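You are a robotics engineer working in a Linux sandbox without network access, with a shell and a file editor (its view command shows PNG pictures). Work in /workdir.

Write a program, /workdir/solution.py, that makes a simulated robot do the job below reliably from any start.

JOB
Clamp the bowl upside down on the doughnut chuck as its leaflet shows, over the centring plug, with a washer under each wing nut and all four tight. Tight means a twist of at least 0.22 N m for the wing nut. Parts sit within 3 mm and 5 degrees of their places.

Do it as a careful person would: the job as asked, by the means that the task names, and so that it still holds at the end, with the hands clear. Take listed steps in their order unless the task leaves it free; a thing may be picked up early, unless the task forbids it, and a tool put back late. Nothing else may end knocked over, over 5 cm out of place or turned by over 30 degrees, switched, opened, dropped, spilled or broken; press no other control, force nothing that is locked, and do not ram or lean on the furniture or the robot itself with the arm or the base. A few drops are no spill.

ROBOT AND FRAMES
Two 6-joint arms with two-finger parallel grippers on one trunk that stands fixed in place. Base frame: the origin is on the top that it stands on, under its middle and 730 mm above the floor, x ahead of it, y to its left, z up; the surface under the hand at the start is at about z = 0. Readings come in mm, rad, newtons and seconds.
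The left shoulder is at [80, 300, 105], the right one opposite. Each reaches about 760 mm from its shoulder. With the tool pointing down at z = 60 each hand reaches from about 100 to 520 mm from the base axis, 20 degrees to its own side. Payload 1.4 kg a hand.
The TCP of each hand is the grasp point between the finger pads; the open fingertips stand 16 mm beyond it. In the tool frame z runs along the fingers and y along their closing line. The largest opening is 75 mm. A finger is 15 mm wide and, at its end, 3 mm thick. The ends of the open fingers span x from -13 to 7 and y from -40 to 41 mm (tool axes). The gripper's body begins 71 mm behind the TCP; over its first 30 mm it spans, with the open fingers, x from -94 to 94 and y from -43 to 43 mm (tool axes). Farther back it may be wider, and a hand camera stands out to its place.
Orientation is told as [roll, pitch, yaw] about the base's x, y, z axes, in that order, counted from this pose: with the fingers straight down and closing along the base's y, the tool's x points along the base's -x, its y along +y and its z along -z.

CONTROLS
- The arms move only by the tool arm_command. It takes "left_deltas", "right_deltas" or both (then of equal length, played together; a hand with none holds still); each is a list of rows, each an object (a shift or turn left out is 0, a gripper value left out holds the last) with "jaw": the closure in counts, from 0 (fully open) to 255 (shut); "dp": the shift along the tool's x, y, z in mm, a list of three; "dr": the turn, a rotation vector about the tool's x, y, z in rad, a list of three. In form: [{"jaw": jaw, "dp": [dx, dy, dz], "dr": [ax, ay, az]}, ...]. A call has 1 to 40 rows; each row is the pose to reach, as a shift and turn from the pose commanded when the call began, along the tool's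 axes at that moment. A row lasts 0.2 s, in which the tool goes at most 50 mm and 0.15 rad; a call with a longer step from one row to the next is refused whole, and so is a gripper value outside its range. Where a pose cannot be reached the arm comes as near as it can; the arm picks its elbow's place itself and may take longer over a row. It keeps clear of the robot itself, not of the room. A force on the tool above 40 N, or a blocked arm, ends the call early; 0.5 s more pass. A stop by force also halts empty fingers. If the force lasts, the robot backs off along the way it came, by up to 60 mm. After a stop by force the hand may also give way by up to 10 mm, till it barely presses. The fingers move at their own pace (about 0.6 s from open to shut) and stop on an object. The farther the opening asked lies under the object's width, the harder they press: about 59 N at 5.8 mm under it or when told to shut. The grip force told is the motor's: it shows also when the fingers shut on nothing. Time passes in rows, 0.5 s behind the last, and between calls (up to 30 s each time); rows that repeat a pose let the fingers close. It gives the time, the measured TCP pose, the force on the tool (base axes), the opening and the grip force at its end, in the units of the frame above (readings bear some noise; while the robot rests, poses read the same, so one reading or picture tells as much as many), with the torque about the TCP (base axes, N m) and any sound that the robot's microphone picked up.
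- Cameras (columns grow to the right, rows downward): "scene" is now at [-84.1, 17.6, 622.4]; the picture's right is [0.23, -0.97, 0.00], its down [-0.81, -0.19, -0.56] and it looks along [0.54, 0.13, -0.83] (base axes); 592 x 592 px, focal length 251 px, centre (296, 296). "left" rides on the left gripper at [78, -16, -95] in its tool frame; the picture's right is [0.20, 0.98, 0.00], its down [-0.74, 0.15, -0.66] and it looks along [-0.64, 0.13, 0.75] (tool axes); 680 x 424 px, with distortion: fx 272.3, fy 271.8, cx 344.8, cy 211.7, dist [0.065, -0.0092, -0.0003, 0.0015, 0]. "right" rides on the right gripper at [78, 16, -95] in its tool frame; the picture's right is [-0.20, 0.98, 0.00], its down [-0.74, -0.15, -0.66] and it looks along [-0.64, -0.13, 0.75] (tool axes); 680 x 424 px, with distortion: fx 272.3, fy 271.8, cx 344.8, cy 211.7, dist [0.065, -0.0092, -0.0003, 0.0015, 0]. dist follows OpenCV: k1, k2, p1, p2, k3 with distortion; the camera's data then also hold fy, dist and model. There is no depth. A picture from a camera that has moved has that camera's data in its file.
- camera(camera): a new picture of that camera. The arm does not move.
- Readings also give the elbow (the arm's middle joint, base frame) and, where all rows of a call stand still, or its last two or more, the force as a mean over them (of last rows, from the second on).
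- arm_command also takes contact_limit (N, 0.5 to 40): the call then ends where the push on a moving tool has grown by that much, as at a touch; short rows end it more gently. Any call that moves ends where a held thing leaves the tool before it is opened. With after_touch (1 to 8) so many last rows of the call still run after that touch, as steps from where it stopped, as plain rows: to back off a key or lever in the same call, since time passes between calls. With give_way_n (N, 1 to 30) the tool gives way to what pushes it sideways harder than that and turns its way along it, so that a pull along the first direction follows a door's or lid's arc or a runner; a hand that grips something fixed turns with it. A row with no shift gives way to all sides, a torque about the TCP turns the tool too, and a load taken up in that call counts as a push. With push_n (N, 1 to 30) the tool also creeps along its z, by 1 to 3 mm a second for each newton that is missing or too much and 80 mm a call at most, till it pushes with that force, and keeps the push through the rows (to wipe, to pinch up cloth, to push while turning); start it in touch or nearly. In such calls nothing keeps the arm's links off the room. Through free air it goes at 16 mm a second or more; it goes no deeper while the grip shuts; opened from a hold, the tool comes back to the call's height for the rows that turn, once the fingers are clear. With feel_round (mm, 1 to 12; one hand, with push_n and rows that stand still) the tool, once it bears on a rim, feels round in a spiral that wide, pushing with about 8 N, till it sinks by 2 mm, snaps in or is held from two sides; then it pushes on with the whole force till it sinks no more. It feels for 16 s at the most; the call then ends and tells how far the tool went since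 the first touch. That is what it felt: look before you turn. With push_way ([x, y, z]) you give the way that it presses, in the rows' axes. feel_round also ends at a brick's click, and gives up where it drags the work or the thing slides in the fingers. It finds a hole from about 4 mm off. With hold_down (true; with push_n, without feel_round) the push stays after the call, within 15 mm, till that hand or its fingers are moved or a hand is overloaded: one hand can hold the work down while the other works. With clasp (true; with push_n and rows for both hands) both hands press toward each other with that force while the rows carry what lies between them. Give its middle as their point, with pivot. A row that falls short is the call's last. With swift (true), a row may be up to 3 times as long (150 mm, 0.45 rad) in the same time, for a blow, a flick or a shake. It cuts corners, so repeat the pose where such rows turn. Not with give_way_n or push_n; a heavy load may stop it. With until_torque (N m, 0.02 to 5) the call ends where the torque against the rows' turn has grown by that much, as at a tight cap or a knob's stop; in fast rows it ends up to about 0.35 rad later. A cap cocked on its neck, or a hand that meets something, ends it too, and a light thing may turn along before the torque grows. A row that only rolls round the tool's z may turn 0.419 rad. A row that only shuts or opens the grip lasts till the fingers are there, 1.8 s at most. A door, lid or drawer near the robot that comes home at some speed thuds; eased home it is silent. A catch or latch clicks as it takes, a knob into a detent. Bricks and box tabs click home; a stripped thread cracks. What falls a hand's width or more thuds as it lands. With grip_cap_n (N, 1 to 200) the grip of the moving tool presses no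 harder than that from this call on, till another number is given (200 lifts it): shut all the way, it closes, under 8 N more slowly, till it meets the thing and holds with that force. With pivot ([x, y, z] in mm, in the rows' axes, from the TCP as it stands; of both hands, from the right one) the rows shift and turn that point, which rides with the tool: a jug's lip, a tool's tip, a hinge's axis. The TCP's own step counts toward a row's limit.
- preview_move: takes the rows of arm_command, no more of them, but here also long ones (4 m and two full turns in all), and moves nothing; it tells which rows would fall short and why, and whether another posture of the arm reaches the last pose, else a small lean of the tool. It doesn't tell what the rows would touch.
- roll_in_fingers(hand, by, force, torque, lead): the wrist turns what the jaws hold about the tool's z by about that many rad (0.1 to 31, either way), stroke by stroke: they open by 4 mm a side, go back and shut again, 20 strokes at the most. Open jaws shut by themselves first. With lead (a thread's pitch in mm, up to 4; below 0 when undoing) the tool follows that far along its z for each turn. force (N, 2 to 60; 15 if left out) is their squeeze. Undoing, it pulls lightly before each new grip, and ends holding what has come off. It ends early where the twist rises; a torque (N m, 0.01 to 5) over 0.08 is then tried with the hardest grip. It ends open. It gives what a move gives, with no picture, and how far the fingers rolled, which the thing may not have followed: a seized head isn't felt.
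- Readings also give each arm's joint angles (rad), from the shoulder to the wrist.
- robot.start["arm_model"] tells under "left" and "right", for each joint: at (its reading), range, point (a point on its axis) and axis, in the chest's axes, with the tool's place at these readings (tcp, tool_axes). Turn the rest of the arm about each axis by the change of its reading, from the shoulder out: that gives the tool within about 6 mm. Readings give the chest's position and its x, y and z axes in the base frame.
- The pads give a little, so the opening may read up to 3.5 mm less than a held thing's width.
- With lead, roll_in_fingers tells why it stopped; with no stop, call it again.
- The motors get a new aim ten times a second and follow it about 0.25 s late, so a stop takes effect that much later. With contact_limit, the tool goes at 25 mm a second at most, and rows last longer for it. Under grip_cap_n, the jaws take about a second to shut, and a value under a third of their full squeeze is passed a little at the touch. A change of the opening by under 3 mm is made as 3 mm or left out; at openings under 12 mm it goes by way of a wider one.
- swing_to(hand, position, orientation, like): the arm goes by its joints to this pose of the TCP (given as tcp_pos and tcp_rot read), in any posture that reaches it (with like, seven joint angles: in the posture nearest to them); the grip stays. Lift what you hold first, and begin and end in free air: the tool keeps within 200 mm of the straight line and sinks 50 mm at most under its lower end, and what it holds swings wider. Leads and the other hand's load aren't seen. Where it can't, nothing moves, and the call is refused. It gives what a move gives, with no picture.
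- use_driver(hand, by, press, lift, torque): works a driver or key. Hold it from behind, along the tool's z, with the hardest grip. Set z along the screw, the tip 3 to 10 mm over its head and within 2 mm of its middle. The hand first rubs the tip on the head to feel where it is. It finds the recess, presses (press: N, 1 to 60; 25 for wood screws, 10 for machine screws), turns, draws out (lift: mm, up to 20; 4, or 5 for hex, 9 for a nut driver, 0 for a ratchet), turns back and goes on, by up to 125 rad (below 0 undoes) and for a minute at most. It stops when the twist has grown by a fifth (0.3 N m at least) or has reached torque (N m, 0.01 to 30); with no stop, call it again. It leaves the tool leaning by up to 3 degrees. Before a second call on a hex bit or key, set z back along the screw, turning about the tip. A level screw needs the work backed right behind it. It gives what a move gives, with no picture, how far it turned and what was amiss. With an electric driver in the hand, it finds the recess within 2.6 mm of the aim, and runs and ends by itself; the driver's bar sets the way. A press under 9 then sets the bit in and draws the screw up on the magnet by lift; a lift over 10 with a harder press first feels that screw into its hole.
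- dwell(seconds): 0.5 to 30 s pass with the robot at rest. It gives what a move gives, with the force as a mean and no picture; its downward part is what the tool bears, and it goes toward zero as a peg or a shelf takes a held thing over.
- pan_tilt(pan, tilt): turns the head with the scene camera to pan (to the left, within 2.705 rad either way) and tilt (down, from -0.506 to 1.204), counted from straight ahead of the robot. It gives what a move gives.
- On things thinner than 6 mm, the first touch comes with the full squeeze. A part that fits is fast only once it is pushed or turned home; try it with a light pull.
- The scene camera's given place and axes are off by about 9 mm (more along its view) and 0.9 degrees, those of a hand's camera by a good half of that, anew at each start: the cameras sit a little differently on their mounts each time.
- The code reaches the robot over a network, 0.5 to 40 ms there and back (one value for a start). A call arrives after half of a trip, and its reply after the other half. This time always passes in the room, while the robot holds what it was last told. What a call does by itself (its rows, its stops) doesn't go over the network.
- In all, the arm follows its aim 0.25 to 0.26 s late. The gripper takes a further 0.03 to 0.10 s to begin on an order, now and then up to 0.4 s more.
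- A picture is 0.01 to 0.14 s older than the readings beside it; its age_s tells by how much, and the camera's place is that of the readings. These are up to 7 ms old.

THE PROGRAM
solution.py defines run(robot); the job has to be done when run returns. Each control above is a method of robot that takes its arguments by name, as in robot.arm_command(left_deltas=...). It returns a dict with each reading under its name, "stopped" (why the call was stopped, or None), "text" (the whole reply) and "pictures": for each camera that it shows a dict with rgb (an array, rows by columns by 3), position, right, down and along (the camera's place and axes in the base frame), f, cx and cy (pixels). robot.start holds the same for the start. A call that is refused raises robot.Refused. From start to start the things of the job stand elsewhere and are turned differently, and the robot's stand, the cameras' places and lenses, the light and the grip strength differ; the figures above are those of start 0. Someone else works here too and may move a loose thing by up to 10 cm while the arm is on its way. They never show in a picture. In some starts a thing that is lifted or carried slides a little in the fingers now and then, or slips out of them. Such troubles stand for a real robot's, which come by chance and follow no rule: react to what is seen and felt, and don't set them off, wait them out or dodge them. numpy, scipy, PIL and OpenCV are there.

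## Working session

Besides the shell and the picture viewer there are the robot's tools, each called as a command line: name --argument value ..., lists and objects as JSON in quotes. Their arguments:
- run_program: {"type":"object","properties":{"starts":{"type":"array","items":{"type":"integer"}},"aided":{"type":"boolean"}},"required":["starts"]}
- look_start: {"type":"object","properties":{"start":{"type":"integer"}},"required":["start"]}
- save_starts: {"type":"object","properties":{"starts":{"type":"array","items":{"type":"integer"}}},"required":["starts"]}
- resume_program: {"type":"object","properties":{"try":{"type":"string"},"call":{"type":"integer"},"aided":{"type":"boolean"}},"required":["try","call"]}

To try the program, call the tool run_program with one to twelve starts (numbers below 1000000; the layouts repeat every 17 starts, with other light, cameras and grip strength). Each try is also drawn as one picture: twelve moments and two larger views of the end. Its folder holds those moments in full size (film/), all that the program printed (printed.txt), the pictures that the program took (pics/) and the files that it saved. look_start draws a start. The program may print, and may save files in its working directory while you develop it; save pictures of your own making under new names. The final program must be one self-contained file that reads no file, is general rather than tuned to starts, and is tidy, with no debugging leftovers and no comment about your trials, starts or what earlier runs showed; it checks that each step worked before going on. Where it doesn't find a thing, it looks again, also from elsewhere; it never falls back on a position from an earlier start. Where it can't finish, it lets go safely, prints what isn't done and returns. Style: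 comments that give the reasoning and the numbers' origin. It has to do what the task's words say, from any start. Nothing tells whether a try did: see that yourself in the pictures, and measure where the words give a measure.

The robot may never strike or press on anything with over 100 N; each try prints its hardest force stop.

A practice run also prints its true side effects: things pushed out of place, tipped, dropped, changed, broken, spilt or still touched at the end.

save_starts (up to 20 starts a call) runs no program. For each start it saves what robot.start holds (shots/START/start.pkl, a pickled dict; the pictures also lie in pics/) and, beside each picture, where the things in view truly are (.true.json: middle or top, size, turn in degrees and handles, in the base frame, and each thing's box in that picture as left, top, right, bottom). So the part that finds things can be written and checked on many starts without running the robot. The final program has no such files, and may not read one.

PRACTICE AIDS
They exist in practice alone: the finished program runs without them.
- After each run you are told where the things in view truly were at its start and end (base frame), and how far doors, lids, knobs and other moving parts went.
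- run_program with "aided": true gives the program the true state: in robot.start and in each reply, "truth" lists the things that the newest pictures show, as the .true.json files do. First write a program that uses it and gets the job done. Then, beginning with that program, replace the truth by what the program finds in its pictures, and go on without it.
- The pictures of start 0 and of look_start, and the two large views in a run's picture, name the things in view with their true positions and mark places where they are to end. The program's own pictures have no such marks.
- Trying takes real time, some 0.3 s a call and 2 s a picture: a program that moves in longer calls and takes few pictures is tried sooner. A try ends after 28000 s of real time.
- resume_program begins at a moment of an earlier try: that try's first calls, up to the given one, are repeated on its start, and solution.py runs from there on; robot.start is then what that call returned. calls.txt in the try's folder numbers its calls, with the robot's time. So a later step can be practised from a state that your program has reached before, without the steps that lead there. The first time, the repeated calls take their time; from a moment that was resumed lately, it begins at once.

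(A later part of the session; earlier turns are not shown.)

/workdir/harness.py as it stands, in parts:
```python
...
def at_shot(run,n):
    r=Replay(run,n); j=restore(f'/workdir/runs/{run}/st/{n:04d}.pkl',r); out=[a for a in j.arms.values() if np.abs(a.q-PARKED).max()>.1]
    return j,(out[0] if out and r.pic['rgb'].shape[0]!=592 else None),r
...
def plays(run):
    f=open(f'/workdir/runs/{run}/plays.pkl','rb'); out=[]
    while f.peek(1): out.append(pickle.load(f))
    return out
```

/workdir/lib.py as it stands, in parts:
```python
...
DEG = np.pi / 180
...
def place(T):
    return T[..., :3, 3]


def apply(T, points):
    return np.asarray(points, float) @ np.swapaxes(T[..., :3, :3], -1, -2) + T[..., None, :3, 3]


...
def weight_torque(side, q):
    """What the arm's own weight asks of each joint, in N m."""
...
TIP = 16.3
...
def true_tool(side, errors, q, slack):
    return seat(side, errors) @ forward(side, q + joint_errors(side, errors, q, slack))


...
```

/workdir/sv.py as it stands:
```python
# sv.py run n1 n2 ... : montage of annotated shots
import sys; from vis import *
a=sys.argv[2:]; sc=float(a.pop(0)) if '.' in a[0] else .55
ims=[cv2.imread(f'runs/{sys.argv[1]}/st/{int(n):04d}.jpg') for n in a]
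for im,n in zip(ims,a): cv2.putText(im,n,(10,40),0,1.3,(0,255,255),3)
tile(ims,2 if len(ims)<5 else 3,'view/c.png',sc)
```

View /workdir/view/c.png

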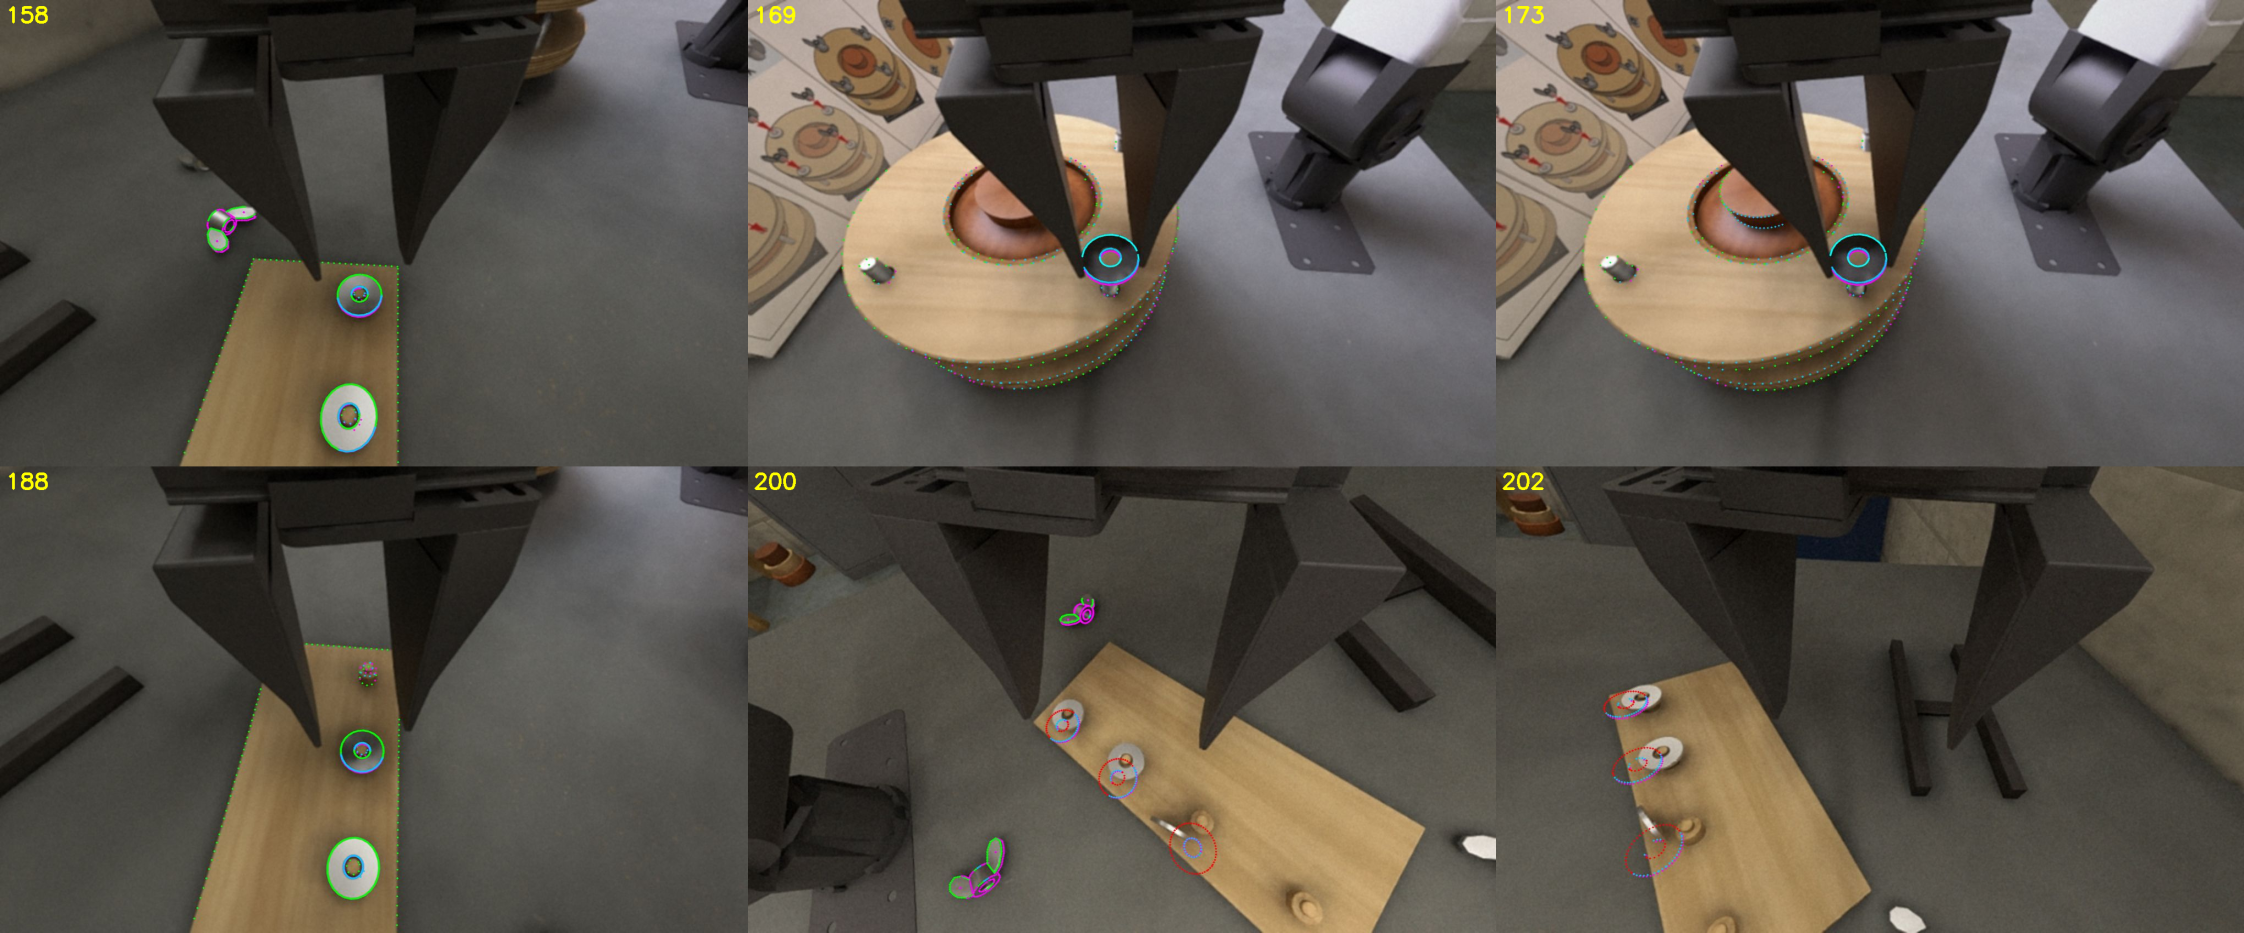

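```bash
cd /workdir && cat > t24.py <<'EOF'
from harness import *
np.set_printoptions(precision=2,suppress=True,linewidth=200)
run=sys.argv[1]; a,b=int(sys.argv[3]),int(sys.argv[4])
j,arm,r=at_shot(run,int(sys.argv[2]))
for n,side,q0,aim0,post,aim,q,strain,fn in plays(run):
    if a<=n<=b:
        A=j.arms[side]; T=true_tool(side,A.errors,q,0); C=true_tool(side,A.errors,aim,0)
        print(n,side,fn,'tip',apply(T,[(0,0,TIP)])[0],'roll',np.round(np.arcsin(T[2,1])/DEG,1),'cmd-act',place(C)-place(T),'lag',(aim-q)*1e3)
print([(t['name'][:6],t['centre'],t['tilt']) for t in r.truth])
EOF
python3 t24.py 035_start19 188 188 197; python3 t24.py 035_start19 158 158 167;  awk '$1>=193 && $1<=212' runs/035_start21/log.txt | cut -c1-170; python3 sv.py 035_start21 0.7 $(ls runs/035_start21/st | grep jpg | awk -F. '$1>=200 && $1<=230{print $1+0}' | head -4)
```

```text
189 right follow tip [264.99 195.37  24.  ] roll 0.0 cmd-act [ 0.7  -0.36  5.4 ] lag [  0.14 -16.49   9.49  -4.25   5.81   1.49]
190 right settle tip [264.97 196.    28.77] roll 0.2 cmd-act [ 0.28 -0.06  1.07] lag [-0.32 -1.36 -1.67  1.43  0.8  -0.7 ]
191 right follow tip [265.72 194.43  11.  ] roll -0.1 cmd-act [-0.08  0.44  6.06] lag [  0.65 -18.58  12.63  -7.99   0.61   1.12]
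192 right settle tip [264.08 194.57  13.62] roll -0.2 cmd-act [0.9  1.21 4.43] lag [ -2.54  -2.   -10.58   3.37  -6.64  -7.05]
193 right settle tip [265.01 195.03  15.38] roll 0.1 cmd-act [0.93 0.54 2.15] lag [ 0.06 -0.09 -8.78  4.4   3.72  0.79]
194 right settle tip [265.38 196.24  18.  ] roll 0.3 cmd-act [0.63 0.56 0.  ] lag [-0.5   1.07 -1.63 -2.49  0.21 -1.8 ]
195 right shut tip [265.7  198.99  22.61] roll 0.8 cmd-act [ 0.29 -1.98 -4.56] lag [ 0.09  0.14 14.26 -6.26  8.21 -0.75]
196 right open tip [265.52 199.08  22.61] roll 0.8 cmd-act [ 0.47 -2.06 -4.56] lag [-0.29  0.14 14.26 -6.24  8.25 -0.98]
197 right follow tip [266.34 199.44  66.06] roll 1.0 cmd-act [-0.4  -0.54 -4.73] lag [  0.57  -3.53  24.88 -13.     1.16   0.53]
[('centri', [305.0, -185.0, 61.0], 0), ('turned', [306.0, -184.0, 76.0], 0), ('plywoo', [305.0, -185.0, 86.0], 1), ('steel ', [225.0, 296.0, 19.0], 0), ('steel ', [246.0, 244.0, 19.0], 0), ('steel ', [267.0, 192.0, 19.0], 0), ('steel ', [249.0, -128.0, 93.0], 1), ('wing n', [395.0, 128.0, 6.0], 96), ('wing n', [461.0, 80.0, 6.0], 96), ('wing n', [276.0, 406.0, 6.0], 96), ('wing n', [142.0, 236.0, 6.0], 96), ('long p', [279.0, 227.0, 11.0], 0), ('ring r', [472.0, 287.0, 8.0], 0)]
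159 right follow tip [287.7  142.69  26.24] roll -0.0 cmd-act [ 0.36 -1.22 -1.65] lag [-2.52 -3.06 12.32 -7.58 -1.66 -1.25]
160 right settle tip [288.27 142.45  28.72] roll 0.1 cmd-act [ 0.94 -0.23 -0.6 ] lag [-0.56 -0.92  3.36 -4.33  3.96 -0.24]
161 right settle tip [288.56 143.11  26.79] roll 0.2 cmd-act [-0.35 -1.   -1.4 ] lag [-0.43  1.51  2.34  2.34 -0.02  2.91]
162 right follow tip [288.31 143.18  14.05] roll 0.2 cmd-act [-0.57 -1.51 -0.75] lag [-1.34 -2.3   7.14 -0.36 -1.6  -3.71]
163 right settle tip [288.62 142.23  15.82] roll 0.1 cmd-act [ 0.72 -0.05  0.32] lag [-0.71 -0.9   0.16 -1.15  1.69  0.47]
164 right settle tip [288.82 143.23  15.75] roll 0.4 cmd-act [-0.5  -1.46 -2.35] lag [-0.49  1.51  5.83 -0.17  0.9  -1.15]
165 right settle tip [287.81 141.81  13.01] roll 0.0 cmd-act [-0.25 -0.53  0.25] lag [-0.11 -0.36 -0.57  3.28  0.15  0.25]
166 right shut tip [287.32 141.62  12.85] roll -0.1 cmd-act [ 0.22 -0.37  0.41] lag [-0.6  -1.24  0.49  0.94  0.52  0.75]
167 right follow tip [287.45 141.95  54.66] roll 0.2 cmd-act [ 0.02 -0.04 -2.61] lag [ -0.24  12.69 -13.16   9.87  -0.64  -0.38]
[('centri', [305.0, -185.0, 61.0], 0), ('turned', [306.0, -184.0, 76.0], 0), ('plywoo', [305.0, -185.0, 86.0], 1), ('steel ', [225.0, 296.0, 19.0], 0), ('steel ', [246.0, 244.0, 19.0], 0), ('steel ', [267.0, 192.0, 19.0], 0), ('steel ', [288.0, 141.0, 19.0], 0), ('wing n', [395.0, 128.0, 6.0], 96), ('wing n', [461.0, 80.0, 6.0], 96), ('wing n', [276.0, 406.0, 6.0], 96), ('wing n', [142.0, 236.0, 6.0], 96), ('long p', [279.0, 227.0, 11.0], 0), ('ring r', [472.0, 287.0, 8.0], 0)]
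193 look right leafl 0.69 bowl 0.74 ring 0.89 washe 0.90 washe 0.92 | miss
193 seated washer [-56.75  56.21  92.6 ] tilt 0.1 (array([ 0.19, -0.6 , -0.8 ]), 1)
193 MARK next 8 after fitting washer 2 robot 402s cpu 2s
193 plan right washer [120.47  99.67  32.53] lean 3 w 22.9 -> None
195 look right chuck 0.56 peg b 0.77 washe 0.81 washe 0.85 | miss wing 
197 settle 0.69 in 1
199 settle 1.05 in 1
200 shut 22.6 16.5 [120.62  98.19  29.8 ] lean 4
203 look right bowl 0.75 ring 0.87 washe 0.73 | miss wing 
203 in hand [0.52 0.12 0.13] [-0.19  0.49 -0.01] vs truth [ 1.58 -1.06 -2.03]
205 settle 0.22 in 1
206 lower to 98.5 stays 3.4 [ 0.14  0.19 -3.75  0.  ]
207 lower to 96.0 stays 4.2 [-0.13  0.34 -4.56  0.01]
210 look right bowl 0.77 ring 0.86 washe 0.73 washe 0.47 | miss wing 
210 close look washer [ 248.57 -442.4    94.98]
212 look right ring 0.76 washe 0.44 | miss wing 
212 seated washer [-57.33 -56.92  96.76] tilt 0.9 (array([ 0.62, -0.63, -4.49]), 46)
212 MARK next 9 after fitting washer 3 robot 435s cpu 2s
212 plan right washer [108.02 153.62  32.9 ] lean 5 w 22.9 -> None
```

View /workdir/view/c.png

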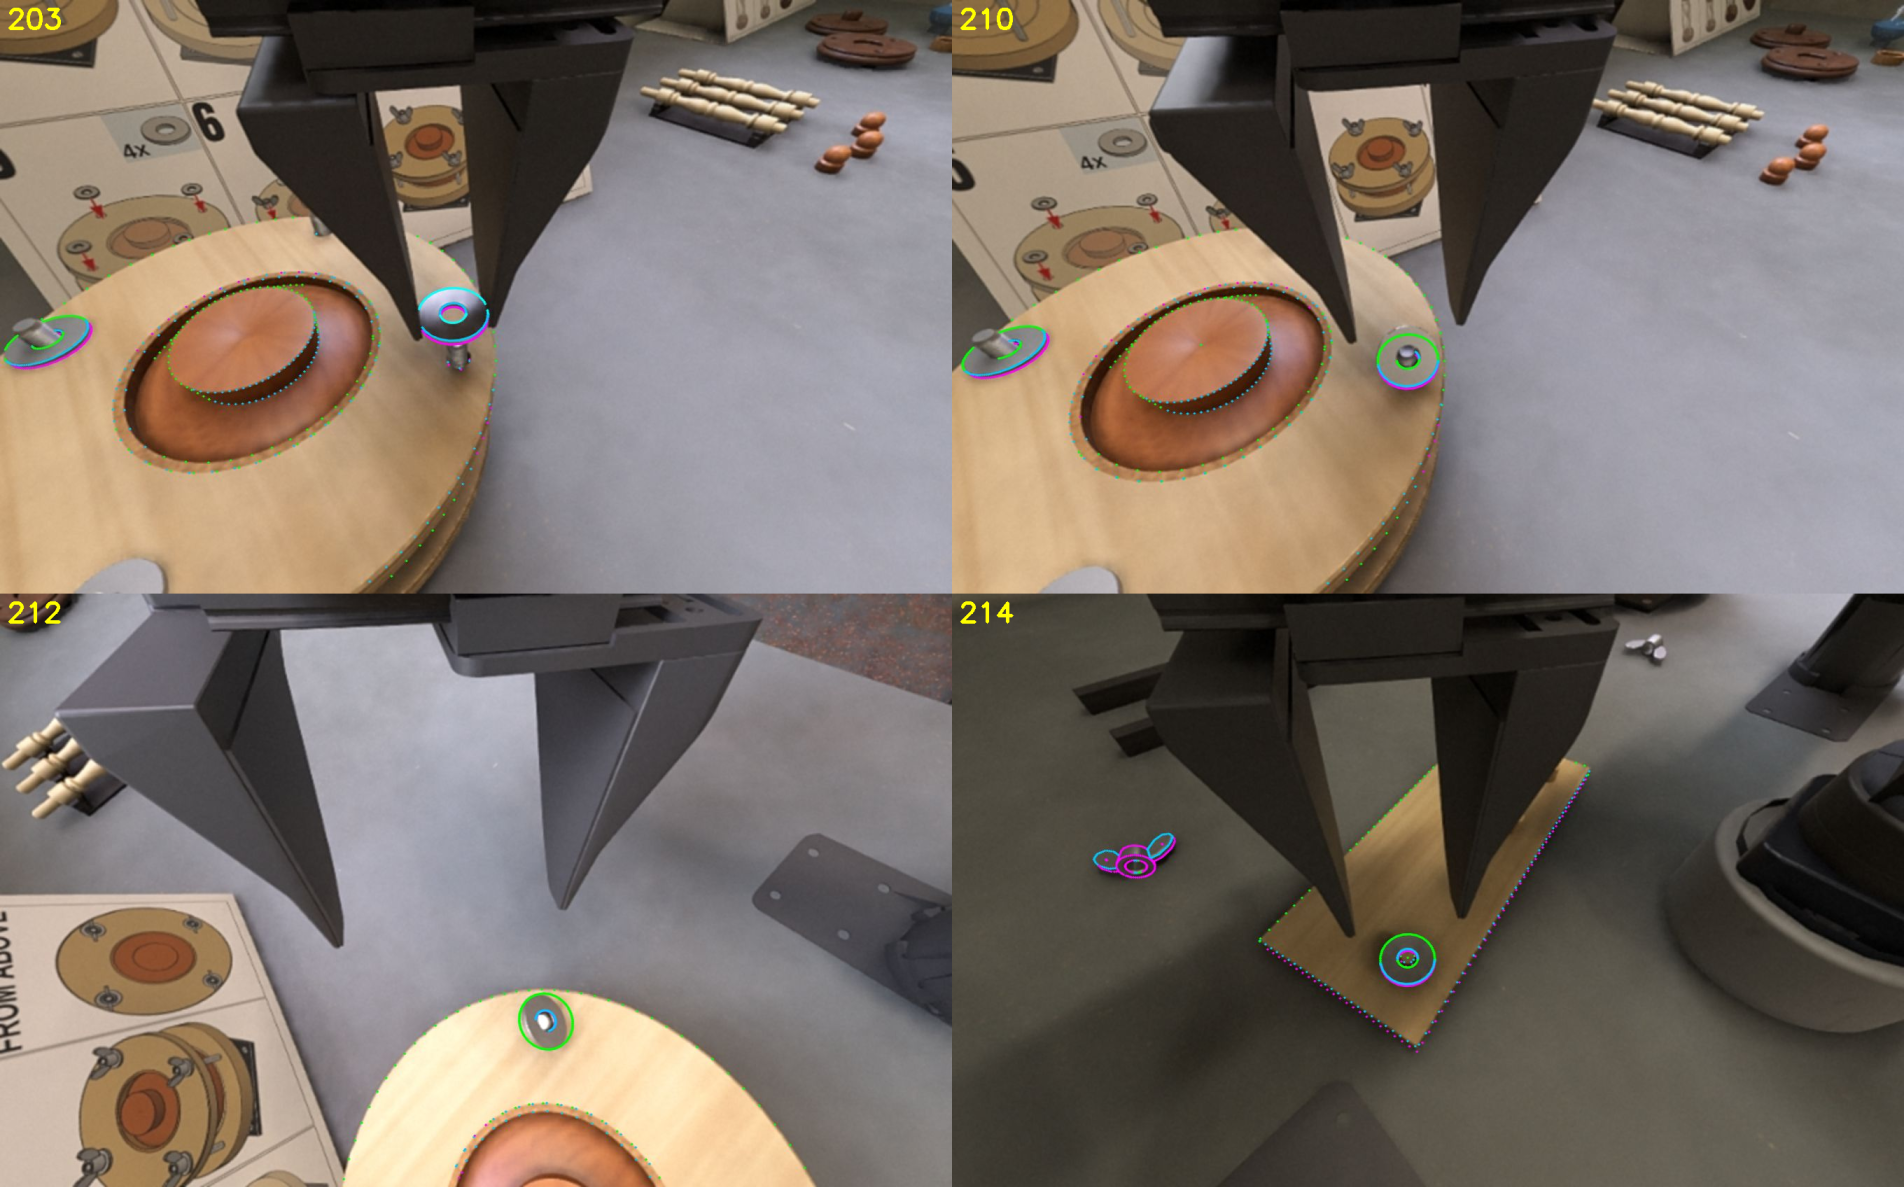

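```bash
cd /workdir && cat > t25.py <<'EOF'
from harness import *
np.set_printoptions(precision=1,suppress=True,linewidth=220)
run=sys.argv[1]; a,b=int(sys.argv[2]),int(sys.argv[3])
for n,side,q0,aim0,post,aim,q,strain,fn in plays(run):
    if a<=n<=b: print(n,fn,'q',np.round(q,2)[1:4].tolist(),'dq',(q-q0)*1e3,'daim',(aim-aim0)*1e3,'lag',(aim-q)*1e3)
EOF
python3 t25.py 035_start19 187 197; python3 t25.py 035_start19 157 167
```

```text
187 follow q [1.03, 0.52, 1.46] dq [  909.7  1446.6 -1639.7   256.6   249.7   367. ] daim [  914.8  1447.2 -1617.4   242.2   259.5   375.7] lag [  0.1  -5.   27.6 -14.4   0.5   1.2]
189 follow q [0.98, 0.76, 1.29] dq [   0.7  -50.4  233.7 -173.     3.7    0.3] daim [   0.8  -61.9  215.6 -162.8    9.     0.5] lag [  0.1 -16.5   9.5  -4.2   5.8   1.5]
190 settle q [0.98, 0.74, 1.31] dq [  0.3   1.4 -20.8  16.3  -0.8   0.7] daim [ -0.1  16.5 -32.   22.   -5.8  -1.5] lag [-0.3 -1.4 -1.7  1.4  0.8 -0.7]
191 follow q [0.97, 0.81, 1.24] dq [ -0.8  -3.7  75.  -64.8   5.2  -0.3] daim [  0.2 -20.9  89.3 -74.2   5.    1.5] lag [  0.6 -18.6  12.6  -8.    0.6   1.1]
192 settle q [0.98, 0.8, 1.26] dq [  2.5   2.  -14.4  15.4  -0.7  -0.1] daim [ -0.6  18.6 -37.6  26.7  -8.   -8.2] lag [ -2.5  -2.  -10.6   3.4  -6.6  -7. ]
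193 settle q [0.98, 0.79, 1.26] dq [-0.1  0.1 -7.6  3.6  3.4 -0.8] daim [ 2.5  2.  -5.8  4.6 13.7  7. ] lag [ 0.1 -0.1 -8.8  4.4  3.7  0.8]
194 settle q [0.97, 0.78, 1.26] dq [ 0.5 -1.1 -7.5  2.5 -0.2  1.8] daim [-0.1  0.1 -0.3 -4.4 -3.7 -0.8] lag [-0.5  1.1 -1.6 -2.5  0.2 -1.8]
195 shut q [0.98, 0.77, 1.27] dq [ -0.6   0.9 -15.9   3.8  -8.   -1.1] daim [0. 0. 0. 0. 0. 0.] lag [ 0.1  0.1 14.3 -6.3  8.2 -0.7]
196 open q [0.98, 0.77, 1.27] dq [ 0.4  0.  -0.  -0.  -0.   0.2] daim [0. 0. 0. 0. 0. 0.] lag [-0.3  0.1 14.3 -6.2  8.2 -1. ]
197 follow q [1.06, 0.42, 1.52] dq [  -2.2   88.9 -345.4  252.2   -1.2   -1.5] daim [  -1.4   85.2 -334.8  245.4   -8.3    0. ] lag [  0.6  -3.5  24.9 -13.    1.2   0.5]
157 follow q [0.84, 0.84, 1.4] dq [1028.6  757.3 -546.8   14.2  373.9 1108. ] daim [1026.1  764.2 -550.7   14.1  376.5 1105.2] lag [-2.7 10.  -5.1  0.1 -0.6  1.3]
159 follow q [0.84, 0.96, 1.28] dq [  -5.3   -2.1  125.6 -118.4   -3.2   -1.9] daim [  -5.1  -15.2  143.  -126.1   -4.3   -4.4] lag [-2.5 -3.1 12.3 -7.6 -1.7 -1.3]
160 settle q [0.84, 0.95, 1.29] dq [  0.6   0.9 -12.6  11.7   5.1   0.2] daim [  2.5   3.1 -21.6  14.9  10.8   1.3] lag [-0.6 -0.9  3.4 -4.3  4.  -0.2]
161 settle q [0.84, 0.96, 1.28] dq [  0.4  -1.5  10.6 -12.3   0.    4.2] daim [ 0.6  0.9  9.6 -5.6 -4.   7.3] lag [-0.4  1.5  2.3  2.3 -0.   2.9]
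162 follow q [0.84, 1.01, 1.22] dq [ -1.4  -0.5  52.9 -53.4  -5.7  -2.4] daim [ -2.3  -4.3  57.7 -56.1  -7.3  -9. ] lag [-1.3 -2.3  7.1 -0.4 -1.6 -3.7]
163 settle q [0.84, 1.0, 1.24] dq [  0.7   0.9 -10.4  12.8   6.6  -0.5] daim [  1.3   2.3 -17.4  12.    9.9   3.7] lag [-0.7 -0.9  0.2 -1.1  1.7  0.5]
164 settle q [0.84, 1.01, 1.23] dq [ 0.5 -1.5  3.6 -6.9 -0.9  1.1] daim [ 0.7  0.9  9.3 -6.  -1.7 -0.5] lag [-0.5  1.5  5.8 -0.2  0.9 -1.1]
165 settle q [0.84, 1.02, 1.23] dq [ 0.1  0.4  9.7 -3.3 -0.1 -0.2] daim [ 0.5 -1.5  3.3  0.2 -0.9  1.1] lag [-0.1 -0.4 -0.6  3.3  0.1  0.2]
166 shut q [0.84, 1.02, 1.23] dq [ 0.5  0.9 -1.1  2.3 -0.4 -0.5] daim [0. 0. 0. 0. 0. 0.] lag [-0.6 -1.2  0.5  0.9  0.5  0.7]
167 follow q [0.84, 0.85, 1.39] dq [  -0.6    2.6 -170.1  161.3    0.3   -0.7] daim [  -0.3   16.5 -183.8  170.3   -0.9   -1.8] lag [ -0.2  12.7 -13.2   9.9  -0.6  -0.4]
```

```bash
cd /workdir && cat > t26.py <<'EOF'
from harness import *
np.set_printoptions(precision=1,suppress=True,linewidth=220)
for run in sys.argv[1:]:
    R=[]
    for n,side,q0,aim0,post,aim,q,strain,fn in plays(run):
        if fn!='follow' or n>330 or q[2]<.7: continue
        prev=post[0] if len(post)>1 else aim0
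        R.append((side=='left',aim-prev,q-q0,aim-q-strain,weight_torque(side,q)))
    L=np.array([r[0] for r in R]); d,dq,lag,w=[np.array([r[k] for r in R]) for k in (1,2,3,4)]
    print(run,len(R))
    for jn in range(6):
        ok=(np.abs(d[:,jn])>.006)&(np.abs(dq[:,jn])>.012)&(np.sign(d[:,jn])==np.sign(dq[:,jn]))&(np.abs(lag[:,jn])<.04)&~L
        s=np.sign(d[ok,jn]); W=np.abs(w[ok,jn]); A=np.c_[s,s*W,W,1+0*s] if jn in (1,2,3) else np.c_[s,1+0*s]
        wt=np.ones(len(s))
        for _ in range(5): x=np.linalg.lstsq(A*wt[:,None],lag[ok,jn]*1e3*wt,rcond=None)[0]; r=lag[ok,jn]*1e3-A@x; wt=1/np.sqrt(1+(r/3)**2)
        print('  J',jn+1,ok.sum(),'coef',x,'W',np.percentile(W,[5,50,95]),'res',np.percentile(np.abs(r),[50,90]))
EOF
python3 t26.py 035_start19 035_start21 035_start22 035_start23
```

```text
035_start19 172
  J 1 9 coef [2.8 1.1] W [0. 0. 0.] res [1.4 5.5]
  J 2 26 coef [ 1.   1.1 -0.5  3.1] W [ 1.7  6.  10.7] res [2.1 7.1]
  J 3 34 coef [ 3.   1.2 -0.1 -0.4] W [4.6 4.9 5.3] res [3.1 8.1]
  J 4 45 coef [ 4.3  4.5 -1.9  0.9] W [0.  0.2 0.9] res [2.6 6.7]
  J 5 8 coef [ 5.8 -0.2] W [0.  0.2 0.3] res [1.4 3.7]
  J 6 8 coef [ 6.2 -0.7] W [0. 0. 0.] res [0.8 3. ]
035_start21 155
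  J 1 8 coef [ 4.7 -1.5] W [0. 0. 0.] res [1.7 5.9]
  J 2 49 coef [-5.9  2.2 -2.7 16. ] W [3.1 6.1 8.7] res [2.7 7.1]
  J 3 82 coef [-0.7  1.8 -1.4  4.4] W [4.4 4.7 5. ] res [2.9 8.9]
  J 4 94 coef [ 3.2 14.5  9.3 -0. ] W [0.  0.1 0.4] res [3.1 8.5]
  J 5 31 coef [5.7 0.9] W [0.  0.1 0.3] res [1.3 5.1]
  J 6 32 coef [7.2 1.6] W [0. 0. 0.] res [1.9 5.9]
035_start22 111
  J 1 12 coef [ 4.2 -1.4] W [0. 0. 0.] res [3.8 6.5]
  J 2 36 coef [ 4.6  1.2 -0.7  1.1] W [0.2 4.2 8.8] res [2.7 9.9]
  J 3 63 coef [17.  -1.5 -6.2 27.1] W [4.5 4.8 5.2] res [ 3.3 10.8]
  J 4 71 coef [ 5.5  3.6  4.3 -1. ] W [0.  0.2 0.4] res [3.1 7.8]
  J 5 12 coef [ 8.6 -0.5] W [0.  0.1 0.3] res [1.1 3.2]
  J 6 11 coef [ 8.7 -5.6] W [0. 0. 0.] res [1.6 8.2]
035_start23 147
  J 1 8 coef [1.9 1.4] W [0. 0. 0.] res [1.  2.7]
  J 2 26 coef [ 7.5  0.4 -0.2  0.1] W [1.6 6.5 8.7] res [1.1 5.2]
  J 3 52 coef [ 5.9  0.6 -3.3 15.1] W [4.7 4.9 5.5] res [2.5 7.3]
  J 4 59 coef [ 6.6  0.3  3.  -1.5] W [0.1 0.2 0.7] res [2. 6.]
  J 5 10 coef [7.2 1.1] W [0.1 0.2 0.3] res [1.5 2.8]
  J 6 8 coef [ 6.4 -1.8] W [0. 0. 0.] res [0.9 4.2]
```

```bash
cd /workdir && awk '$1>=318 && $1<=470' runs/035_start23/log.txt | grep -v settle | cut -c1-190 | head -70; echo ...; awk '$1>=1100 && $1<=1190' runs/035_start23/log.txt | grep -v settle | cut -c1-190 | tail -32
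```

```text
318 look right leafl 0.66 washe 0.94 | miss wing 
318 seated washer [ 57.71 -56.37  92.58] tilt 1.1 (array([ 0.7 , -0.07, -0.98]), 1)
318 MARK next 10 after fitting washer 4 robot 627s cpu 6s
318 plan left wing nut [480.57 110.08  17.07] lean 38 w 37.8 -> ('[131.83 -78.94  25.78] lean 35', 'tilt 24')
321 look left leafl 0.46 washe 0.65 wing  0.53 | miss wing 
327 shut 37.8 23.3 [478.94 112.23  16.02] lean 38
330 look left | miss wing 
330 in hand [ 0.2  -0.29  0.62] [-0.21  1.26  0.46] vs truth [ 1.42 -0.57  2.6 ]
335 look left wing  0.67 | miss wing 
335 close look wing nut [133.9  -78.46   0.06]
337 look left peg b 0.59 wing  0.62 | miss wing 
337 plan right wing nut [132.35 -79.05  20.95] lean 17 w 37.8 -> None
340 look right chuck 0.55 peg b 0.75 wing  0.66 | miss wing 
344 shut 37.8 22.7 [131.32 -80.86  20.79] lean 17
347 look right peg b 0.70 ring 0.68 washe 0.70 washe 0.75 | miss wing 
347 in hand [-0.05  0.05  0.13] [ 0.37 -0.75 -0.32] vs truth [ 1.05 -0.03 -1.24]
352 lower to 98.5 stays 3.2 [ 0.46  0.1  -1.33 -0.04]
358 look right leafl 0.70 bowl 0.71 ring 0.86 washe 0.62 washe 0.65 washe 0.67 wing  0.71 | miss wing 
361 look left leafl 0.55 washe 0.51 wing  0.41 | miss wing 
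363 reach left turn 20 lean 47.5
364 shut 12.8 49.8 [402.4  -80.78 118.13] lean 47
365 stroke left 120 -> 120 z 99.9 twist 0.07 0.29 w 12.6
368 shut 37.3 50.2 [402.78 -78.67 121.14] lean 48
369 stroke left 105 -> 105 z 99.6 twist 0.06 0.32 w 37.3
372 look left leafl 0.59 bowl 0.65 ring 0.62 washe 0.62 washe 0.69 wing  0.51 | miss wing  washe
375 look right peg b 0.69 bowl 0.54 ring 0.66 washe 0.66 washe 0.72 wing  0.50 | miss wing  washe
379 reach right turn 22 lean 25.0
380 shut 13.0 50.1 [412.62 -82.96 121.34] lean 25
381 stroke right 135 -> 135 z 99.4 twist 0.11 0.13 w 13.0
384 shut 36.4 50.5 [412.79 -83.01 122.55] lean 25
384 SETBACK the fingers closed to 36 mm on the wing nut
386 close look wing nut [411.61 -79.56  99.15]
388 look right peg b 0.73 ring 0.64 washe 0.81 washe 0.81 wing  0.74 | miss wing  washe
390 look right peg b 0.69 ring 0.65 washe 0.60 washe 0.75 wing  0.55 | miss wing  washe
394 reach right turn 12 lean 25.0
395 shut 37.4 50.1 [411.63 -82.33 118.56] lean 25
396 stroke right 120 -> 120 z 98.6 twist 0.11 0.14 w 37.4
399 shut 14.0 50.6 [407.89 -80.96 116.89] lean 25
400 stroke right 60 -> 60 z 98.3 twist 0.05 0.07 w 14.0
403 shut 35.8 49.6 [412.31 -83.07 122.3 ] lean 25
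403 SETBACK the fingers closed to 36 mm on the wing nut
405 close look wing nut [411.55 -79.57  98.38]
407 look right peg b 0.77 ring 0.62 washe 0.82 washe 0.87 wing  0.63 | miss wing  washe
409 look right peg b 0.71 ring 0.64 washe 0.65 washe 0.74 wing  0.43 | miss wing  washe
413 reach right turn 22 lean 25.0
414 shut 14.9 9.3 [412.41 -84.36 117.51] lean 25
415 stroke right 135 -> 135 z 97.8 twist 0.11 0.08 w 13.3
418 shut 12.8 50.1 [412.42 -82.34 120.78] lean 25
419 stroke right 135 -> 135 z 97.2 twist 0.11 0.13 w 12.8
422 shut 35.6 49.9 [412.66 -83.37 121.16] lean 25
422 SETBACK the fingers closed to 36 mm on the wing nut
424 close look wing nut [411.51 -79.62  97.08]
426 look right ring 0.80 bowl 0.69 washe 0.84 washe 0.84 wing  0.63 | miss wing  washe
428 look right peg b 0.73 ring 0.64 washe 0.75 washe 0.71 wing  0.41 | miss wing  washe
432 reach right turn 22 lean 25.0
433 shut 13.9 49.3 [412.46 -86.   113.9 ] lean 24
434 stroke right 135 -> 135 z 95.6 twist 0.07 0.10 w 13.7
437 shut 12.4 49.7 [412.43 -84.43 120.11] lean 25
438 stroke right 135 -> 135 z 95.0 twist 0.11 0.10 w 12.2
441 shut 36.4 49.6 [412.38 -84.08 118.3 ] lean 25
441 SETBACK the fingers closed to 36 mm on the wing nut
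443 close look wing nut [411.55 -79.7   95.23]
445 look right peg b 0.70 ring 0.71 washe 0.82 washe 0.86 wing  0.64 | miss wing  washe
445 MARK next 11 after fitting wing nut 1 robot 875s cpu 15s
445 plan left wing nut [372.78 137.97  19.4 ] lean 24 w 37.8 -> ('[133.31 -74.26  21.87] lean 46', 'tilt 24')
448 look left peg b 0.70 wing  0.44 wing  0.69 wing  0.73 | miss washe
458 shut 37.8 25.0 [371.34 138.07  19.6 ] lean 23
461 look left | miss washe
461 in hand [-1.   -0.23 -0.25] [-0.32  1.53 -0.07] vs truth [ 1.67 -0.92  0.41]
466 look left wing  0.46 | miss washe
...
1141 shut 13.3 50.2 [ 406.03 -187.71  114.12] lean 12
1145 stroke right 15 -> 15 z 93.3 twist 0.49 1.29 w 13.3
1148 shut 13.0 50.2 [ 405.69 -187.47  111.41] lean 12
1152 stroke right 15 -> 15 z 93.2 twist 0.41 1.33 w 13.1
1153   > ["right hand out of reach, approached as far as the arm can: row 1 (row 1: the arm can't take that pose from this posture; short by 0.0 mm and 0.052 rad)"] [-0.019, -0.606, 0.0, 1.3
1155 look right ring 0.84 bowl 0.65 chuck 0.56 washe 0.80 washe 0.56 wing  0.44 wing  0.54 | miss
1158 look left leafl 0.57 washe 0.52 | miss wing 
1162 reach left turn 19 lean 47.5
1163 shut 14.0 49.8 [ 409.46 -184.74  112.21] lean 47
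1167 stroke left 15 -> 15 z 93.5 twist 0.90 0.52 w 14.0
1170 look left leafl 0.58 washe 0.67 wing  0.54 | miss wing 
1172   > ['right hand out of reach, approached as far as the arm can: row 10 (row 10: joint 4 at its end (1 is at the shoulder); short by 8.0 mm and 0.07 rad)'] [-0.005, -0.6, 0.0, 1.299, 1.
1173 look right leafl 0.72 | miss wing 
1174   > ['right hand out of reach, approached as far as the arm can: row 1 (row 1: joint 4 at its end (1 is at the shoulder); short by 16.0 mm and 0.087 rad)'] [-0.005, -0.6, 0.0, 1.299, 1.
1178 reach right turn 19 lean -12.5
1179 shut 0.0 38.7 [ 292.55 -305.3   348.11] lean 95
1179 SETBACK the fingers closed to 0 mm on the wing nut
1181   > ['right hand out of reach, approached as far as the arm can: row 10 (row 10: joint 5 at its end (1 is at the shoulder); short by 11.0 mm and 0.07 rad)'] [-0.007, -0.6, 0.0, 1.299, 1
1181 close look wing nut [ 411.03 -193.07   93.52]
1182   > ['right hand out of reach, approached as far as the arm can: row 3 (row 3: joint 4 at its end (1 is at the shoulder); short by 14.0 mm and 0.105 rad)'] [-0.005, -0.6, 0.0, 1.299, 1.
1183 look right | miss wing 
1183 close look wing nut [ 411.03 -193.07   93.52]
1184   > ['right hand out of reach, approached as far as the arm can: row 1 (row 1: joint 4 at its end (1 is at the shoulder); short by 29.0 mm and 0.122 rad)'] [-0.007, -0.6, 0.0, 1.299, 1.
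1185 look right | miss wing 
1185 close look wing nut [ 411.03 -193.07   93.52]
1186   > ['right hand out of reach, approached as far as the arm can: row 1 (row 1: joint 4 at its end (1 is at the shoulder); short by 25.0 mm and 0.14 rad)'] [-0.007, -0.6, 0.0, 1.299, 1.2
1188 look right | miss wing 
1188 lose wing nut [ 411.03 -193.07  103.52]
1188 SETBACK the wing nut is not on its stud
1190   > ['right hand out of reach, approached as far as the arm can: row 1 (row 1: joint 4 at its end (1 is at the shoulder); short by 28.0 mm and 0.122 rad)'] [-0.007, -0.6, 0.0, 1.299, 1.
1190 find wing nut
1190 search wing nut
```

```bash
cd /workdir && awk '$1>=445 && $1<=1172' runs/035_start23/log.txt | grep -E "reach|stroke|drive|MARK|SETB|  >" | cut -c1-150 | awk '$1>700' | head -90; python3 t25.py 035_start23 1148 1174 | cut -c1-200
```

```text
711 reach right turn 17 lean 10.0
713 stroke right 90 -> 90 z 99.7 twist 0.09 0.08 w 12.2
717 stroke right 135 -> 135 z 99.2 twist -0.04 0.07 w 13.3
721 stroke right 150 -> 150 z 98.6 twist 0.07 0.11 w 13.3
725 stroke right 150 -> 150 z 97.9 twist 0.08 0.07 w 13.3
729 stroke right 150 -> 150 z 97.3 twist 0.07 0.15 w 13.1
733 stroke right 150 -> 150 z 96.7 twist 0.09 0.08 w 13.1
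737 stroke right 150 -> 150 z 96.1 twist 0.07 0.11 w 13.1
741 stroke right 150 -> 150 z 95.4 twist 0.10 0.16 w 13.0
745 stroke right 101 -> 101 z 95.0 twist 0.12 0.14 w 13.1
748 drive 3 1451 -> 1451 False z 95.6 yaw -168 seen 1 (106.0, -168.0)
748 MARK next 14 after fitting wing nut 4 robot 1574s cpu 17s
754 reach left turn 7 lean 47.5
761 stroke left 75 -> 75 z 95.8 twist 0.10 0.15 w 12.8
771 reach right turn 19 lean 25.0
779 stroke right 105 -> 105 z 94.8 twist 0.10 0.14 w 13.3
782 drive 0 180 -> 180 False z 95.0 yaw 156 seen 1 (106.0, 156.0)
785 reach right turn 19 lean 2.5
797 stroke right 180 -> 180 z 93.5 twist 0.07 0.15 w 13.5
800 drive 2 180 -> 180 False z 94.2 yaw 148 seen 1 (105.0, 149.0)
805 reach right turn 7 lean 2.5
816 stroke right 165 -> 165 z 94.6 twist 0.05 0.14 w 13.1
822 stroke right 15 -> 15 z 94.6 twist 0.09 0.13 w 13.3
825 drive 1 180 -> 180 False z 94.7 yaw -77 seen 1 (105.0, -77.0)
828 reach right turn 19 lean 17.5
834 stroke right 60 -> 60 z 94.3 twist 0.06 0.07 w 13.3
844 stroke right 90 -> 90 z 93.9 twist 0.09 0.12 w 12.6
847 drive 3 180 -> 180 False z 94.8 yaw 14 seen 1 (106.0, 24.0)
851 reach left turn 19 lean 55.0
858 stroke left 75 -> 75 z 95.0 twist 0.04 0.20 w 12.2
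868 reach right turn 7 lean 40.0
876 stroke right 105 -> 105 z 94.3 twist 0.11 0.14 w 12.6
879 drive 0 180 -> 180 False z 94.2 yaw -36 seen 1 (105.0, -36.0)
884 reach right turn 7 lean 2.5
896 stroke right 180 -> 180 z 93.1 twist 0.11 0.12 w 13.1
899 drive 2 180 -> 180 False z 93.7 yaw -34 seen 1 (104.0, -34.0)
903 reach right turn 19 lean 2.5
914 stroke right 165 -> 165 z 94.3 twist 0.09 0.13 w 13.1
920 stroke right 15 -> 15 z 94.3 twist 0.10 0.16 w 13.3
923 drive 1 180 -> 180 False z 94.2 yaw 102 seen 1 (105.0, 102.0)
926 reach right turn 7 lean 17.5
932 stroke right 60 -> 60 z 94.2 twist 0.12 0.08 w 13.1
942 stroke right 90 -> 90 z 93.8 twist 0.11 0.13 w 12.8
945 drive 3 180 -> 180 False z 94.2 yaw -158 seen 1 (105.0, -157.0)
949 reach left turn 7 lean 47.5
955 stroke left 60 -> 60 z 94.6 twist 0.07 0.22 w 12.4
965 reach right turn 19 lean 25.0
980 stroke right 105 -> 105 z 93.3 twist 0.29 0.33 w 13.3
990 reach left turn 19 lean 47.5
995 stroke left 15 -> 15 z 93.8 twist 0.39 0.40 w 13.3
998 drive 0 180 -> 180 False z 93.5 yaw 141 seen 1 (105.0, 152.0)
1003 reach right turn 19 lean 2.5
1007 stroke right 180 -> 12 z 93.2 twist 0.66 0.63 w 13.5
1008   > ["right hand out of reach, approached as far as the arm can: row 1 (row 1: the arm can't take that pose from this posture; short by 0.0 mm an
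1010 drive 2 180 -> 7 True z 93.6 yaw -36 seen 1 (104.0, -36.0)
1016 reach right turn 7 lean 2.5
1039 stroke right 165 -> 165 z 93.8 twist 0.24 0.82 w 13.1
1046 stroke right 15 -> 15 z 93.7 twist 0.41 0.97 w 13.9
1049 drive 1 180 -> 180 False z 93.6 yaw -79 seen 1 (104.0, -66.0)
1055 reach right turn 19 lean 10.0
1069 stroke right 60 -> 56 z 93.2 twist 0.56 1.06 w 14.4
1072 drive 3 180 -> 51 True z 93.8 yaw 150 seen 1 (105.0, 161.0)
1078 reach left turn 19 lean 55.0
1094 stroke left 60 -> 60 z 93.4 twist 0.75 0.40 w 14.8
1104 reach right turn 7 lean 25.0
1106 stroke right 105 -> 4 z 92.8 twist 0.52 1.14 w 13.1
1109 drive 0 180 -> 59 True z 93.5 yaw 92 seen 1 (105.0, 93.0)
1115 reach right turn 19 lean 2.5
1119 stroke right 180 -> 12 z 93.0 twist 0.54 1.13 w 13.5
1120   > ["right hand out of reach, approached as far as the arm can: row 1 (row 1: the arm can't take that pose from this posture; short by 0.0 mm an
1122 drive 2 180 -> 7 True z 93.3 yaw -46 seen 1 (104.0, -36.0)
1128 reach right turn 19 lean 2.5
1131 stroke right 165 -> 8 z 93.3 twist 0.67 1.61 w 13.5
1134 drive 1 180 -> 3 True z 93.5 yaw -79 seen 1 (104.0, -68.0)
1140 reach right turn 7 lean -12.5
1145 stroke right 15 -> 15 z 93.3 twist 0.49 1.29 w 13.3
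1152 stroke right 15 -> 15 z 93.2 twist 0.41 1.33 w 13.1
1153   > ["right hand out of reach, approached as far as the arm can: row 1 (row 1: the arm can't take that pose from this posture; short by 0.0 mm an
1162 reach left turn 19 lean 47.5
1167 stroke left 15 -> 15 z 93.5 twist 0.90 0.52 w 14.0
1172   > ['right hand out of reach, approached as far as the arm can: row 10 (row 10: joint 4 at its end (1 is at the shoulder); short by 8.0 mm and 0
1148 shut q [0.25, 1.65, 1.22] dq [-3.7 -0.   0.3 26.6  6.5  2.8] daim [0. 0. 0. 0. 0. 0.] lag [-21.3  -8.4   0.6 -24.8  -7.8  82. ]
1149 follow q [0.27, 1.63, 1.24] dq [  5.   17.2 -21.8  15.4   0.4  50.1] daim [  4.1  37.2 -46.1  29.9   9.5  84.4] lag [-22.2  11.7 -23.7 -10.4   1.2 116.3]
1150 follow q [0.3, 1.58, 1.27] dq [  3.7  31.9 -42.7  33.6   0.1  70.3] daim [  2.9  25.7 -33.6  25.5   5.6  74.2] lag [-23.    5.5 -14.5 -18.5   6.7 120.3]
1151 follow q [0.32, 1.56, 1.28] dq [  4.   19.6 -25.3  12.2   1.   79.4] daim [  1.7  26.2 -34.7  21.3   2.6  73.1] lag [-25.3  12.1 -23.9  -9.4   8.3 114. ]
1152 follow q [0.34, 1.54, 1.3] dq [  0.9  17.2 -23.1  16.8  -0.5  39.2] daim [  0.5  19.9 -26.8  21.6   0.5  54.1] lag [-25.7  14.8 -27.6  -4.6   9.3 128.9]
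1153 open q [0.34, 1.54, 1.3] dq [-0.8 -0.1  0.1  3.9 -0.1 -9. ] daim [0. 0. 0. 0. 0. 0.] lag [-24.8  14.8 -27.7  -8.5   9.5 137.9]
1154 follow q [0.34, 1.37, 1.48] dq [  14.5    6.5 -168.1  174.8   -2.5 -134.7] daim [  22.7   -7.9 -138.5  169.6   -9.3 -138.7] lag [-16.6   0.4   1.8 -13.7   2.7 133.8]
1156 follow q [-0.43, 1.16, 1.36] dq [-848.2 -774.6 -210.9 -112.4 -582.6 1670.4] daim [-526.4 -942.1  -70.  -163.5 -190.5 1768.9] lag [ 305.2 -167.   142.7  -64.8  394.7  232.3]
1157 follow q [0.74, 0.86, 0.71] dq [-928.3 1349.9 -450.  -593.8  156.6   87.6] daim [-909.8 1365.3 -469.6 -595.4  177.1   96.3] lag [ -0.3  20.5 -25.1  -1.2   1.3   3.8]
1159 follow q [0.74, 1.04, 0.53] dq [  -1.7   -9.7  186.2 -178.4   -0.9   -0. ] daim [  -1.7  -34.2  212.2 -176.6   -1.    -0.6] lag [-0.3 -4.   0.9  0.7  1.2  3.2]
1160 settle q [0.74, 1.04, 0.53] dq [-0.1 -0.1 -0.4  1.3  1.1  4.8] daim [  0.3   4.  -22.1  16.4   6.6   3.9] lag [  0.1   0.1 -20.8  15.8   6.7   2.3]
1161 settle q [0.74, 1.03, 0.54] dq [ 0.8  0.2 -8.2 10.   6.2 -1.1] daim [-0.1 -0.1 -1.9  2.   2.4 -2.3] lag [ -0.8  -0.2 -14.5   7.7   2.9   1.1]
1162 settle q [0.73, 1.03, 0.53] dq [ 0.  -0.7 -1.7 -5.8 -2.3  6.6] daim [ 0.8  0.2  2.9 -7.7 -2.9  6. ] lag [-0.   0.7 -9.9  5.8  2.3  0.5]
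1163 shut q [0.73, 1.03, 0.54] dq [ -6.6  -0.5  -3.4   4.2 -33.9  -4.8] daim [0. 0. 0. 0. 0. 0.] lag [ 6.6  1.2 -6.5  1.6 36.2  5.3]
1164 follow q [0.74, 1.03, 0.54] dq [ 7.7  1.7 -0.2  0.3 35.4 36.4] daim [ 15.7  14.6 -17.4  20.8  59.1  55.1] lag [ 14.6  14.1 -23.7  22.1  59.9  24. ]
1165 follow q [0.76, 0.99, 0.58] dq [ 13.9  20.  -40.4  37.9  61.5  60.1] daim [ 13.1  17.9 -33.6  30.6  59.7  60. ] lag [ 13.8  12.1 -16.9  14.8  58.1  24. ]
1166 follow q [0.78, 0.94, 0.61] dq [ 12.   21.2 -43.1  39.   56.9  62.8] daim [ 12.6  23.2 -43.8  39.6  58.4  61.8] lag [ 14.3  14.1 -17.6  15.4  59.6  23. ]
1167 follow q [0.79, 0.91, 0.64] dq [  8.5  17.1 -31.1  29.3  41.3  49.6] daim [  9.   21.4 -40.8  36.3  42.7  47.7] lag [ 14.9  18.4 -27.2  22.4  61.1  21.1]
1168 open q [0.8, 0.9, 0.65] dq [ 8.3  1.8 -9.7  9.  47.7 12.2] daim [0. 0. 0. 0. 0. 0.] lag [  6.6  16.5 -17.5  13.4  13.3   8.9]
1169 follow q [0.83, 0.67, 0.84] dq [   0.1   38.6 -236.7  185.4    1.1    1.1] daim [  -5.8   49.3 -255.1  197.6  -12.1   -7.6] lag [  0.7  27.3 -35.9  25.6   0.1   0.2]
1171 follow q [-0.6, 1.3, 1.29] dq [  869.5 -1434.8   631.7   456.6  -388.3  -316.4] daim [  865.8 -1461.8   669.2   436.5  -390.1  -320.4] lag [-3.   0.3  1.6  5.5 -1.7 -3.8]
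1172 follow q [0.11, 1.02, 1.53] dq [ 197.2  539.  -141.8  166.1   15.8  652.3] daim [  75.8  997.6   -4.6  191.  -238.9 1438. ] lag [ 183.8  291.6  279.8  -39.9  140.  1018. ]
```

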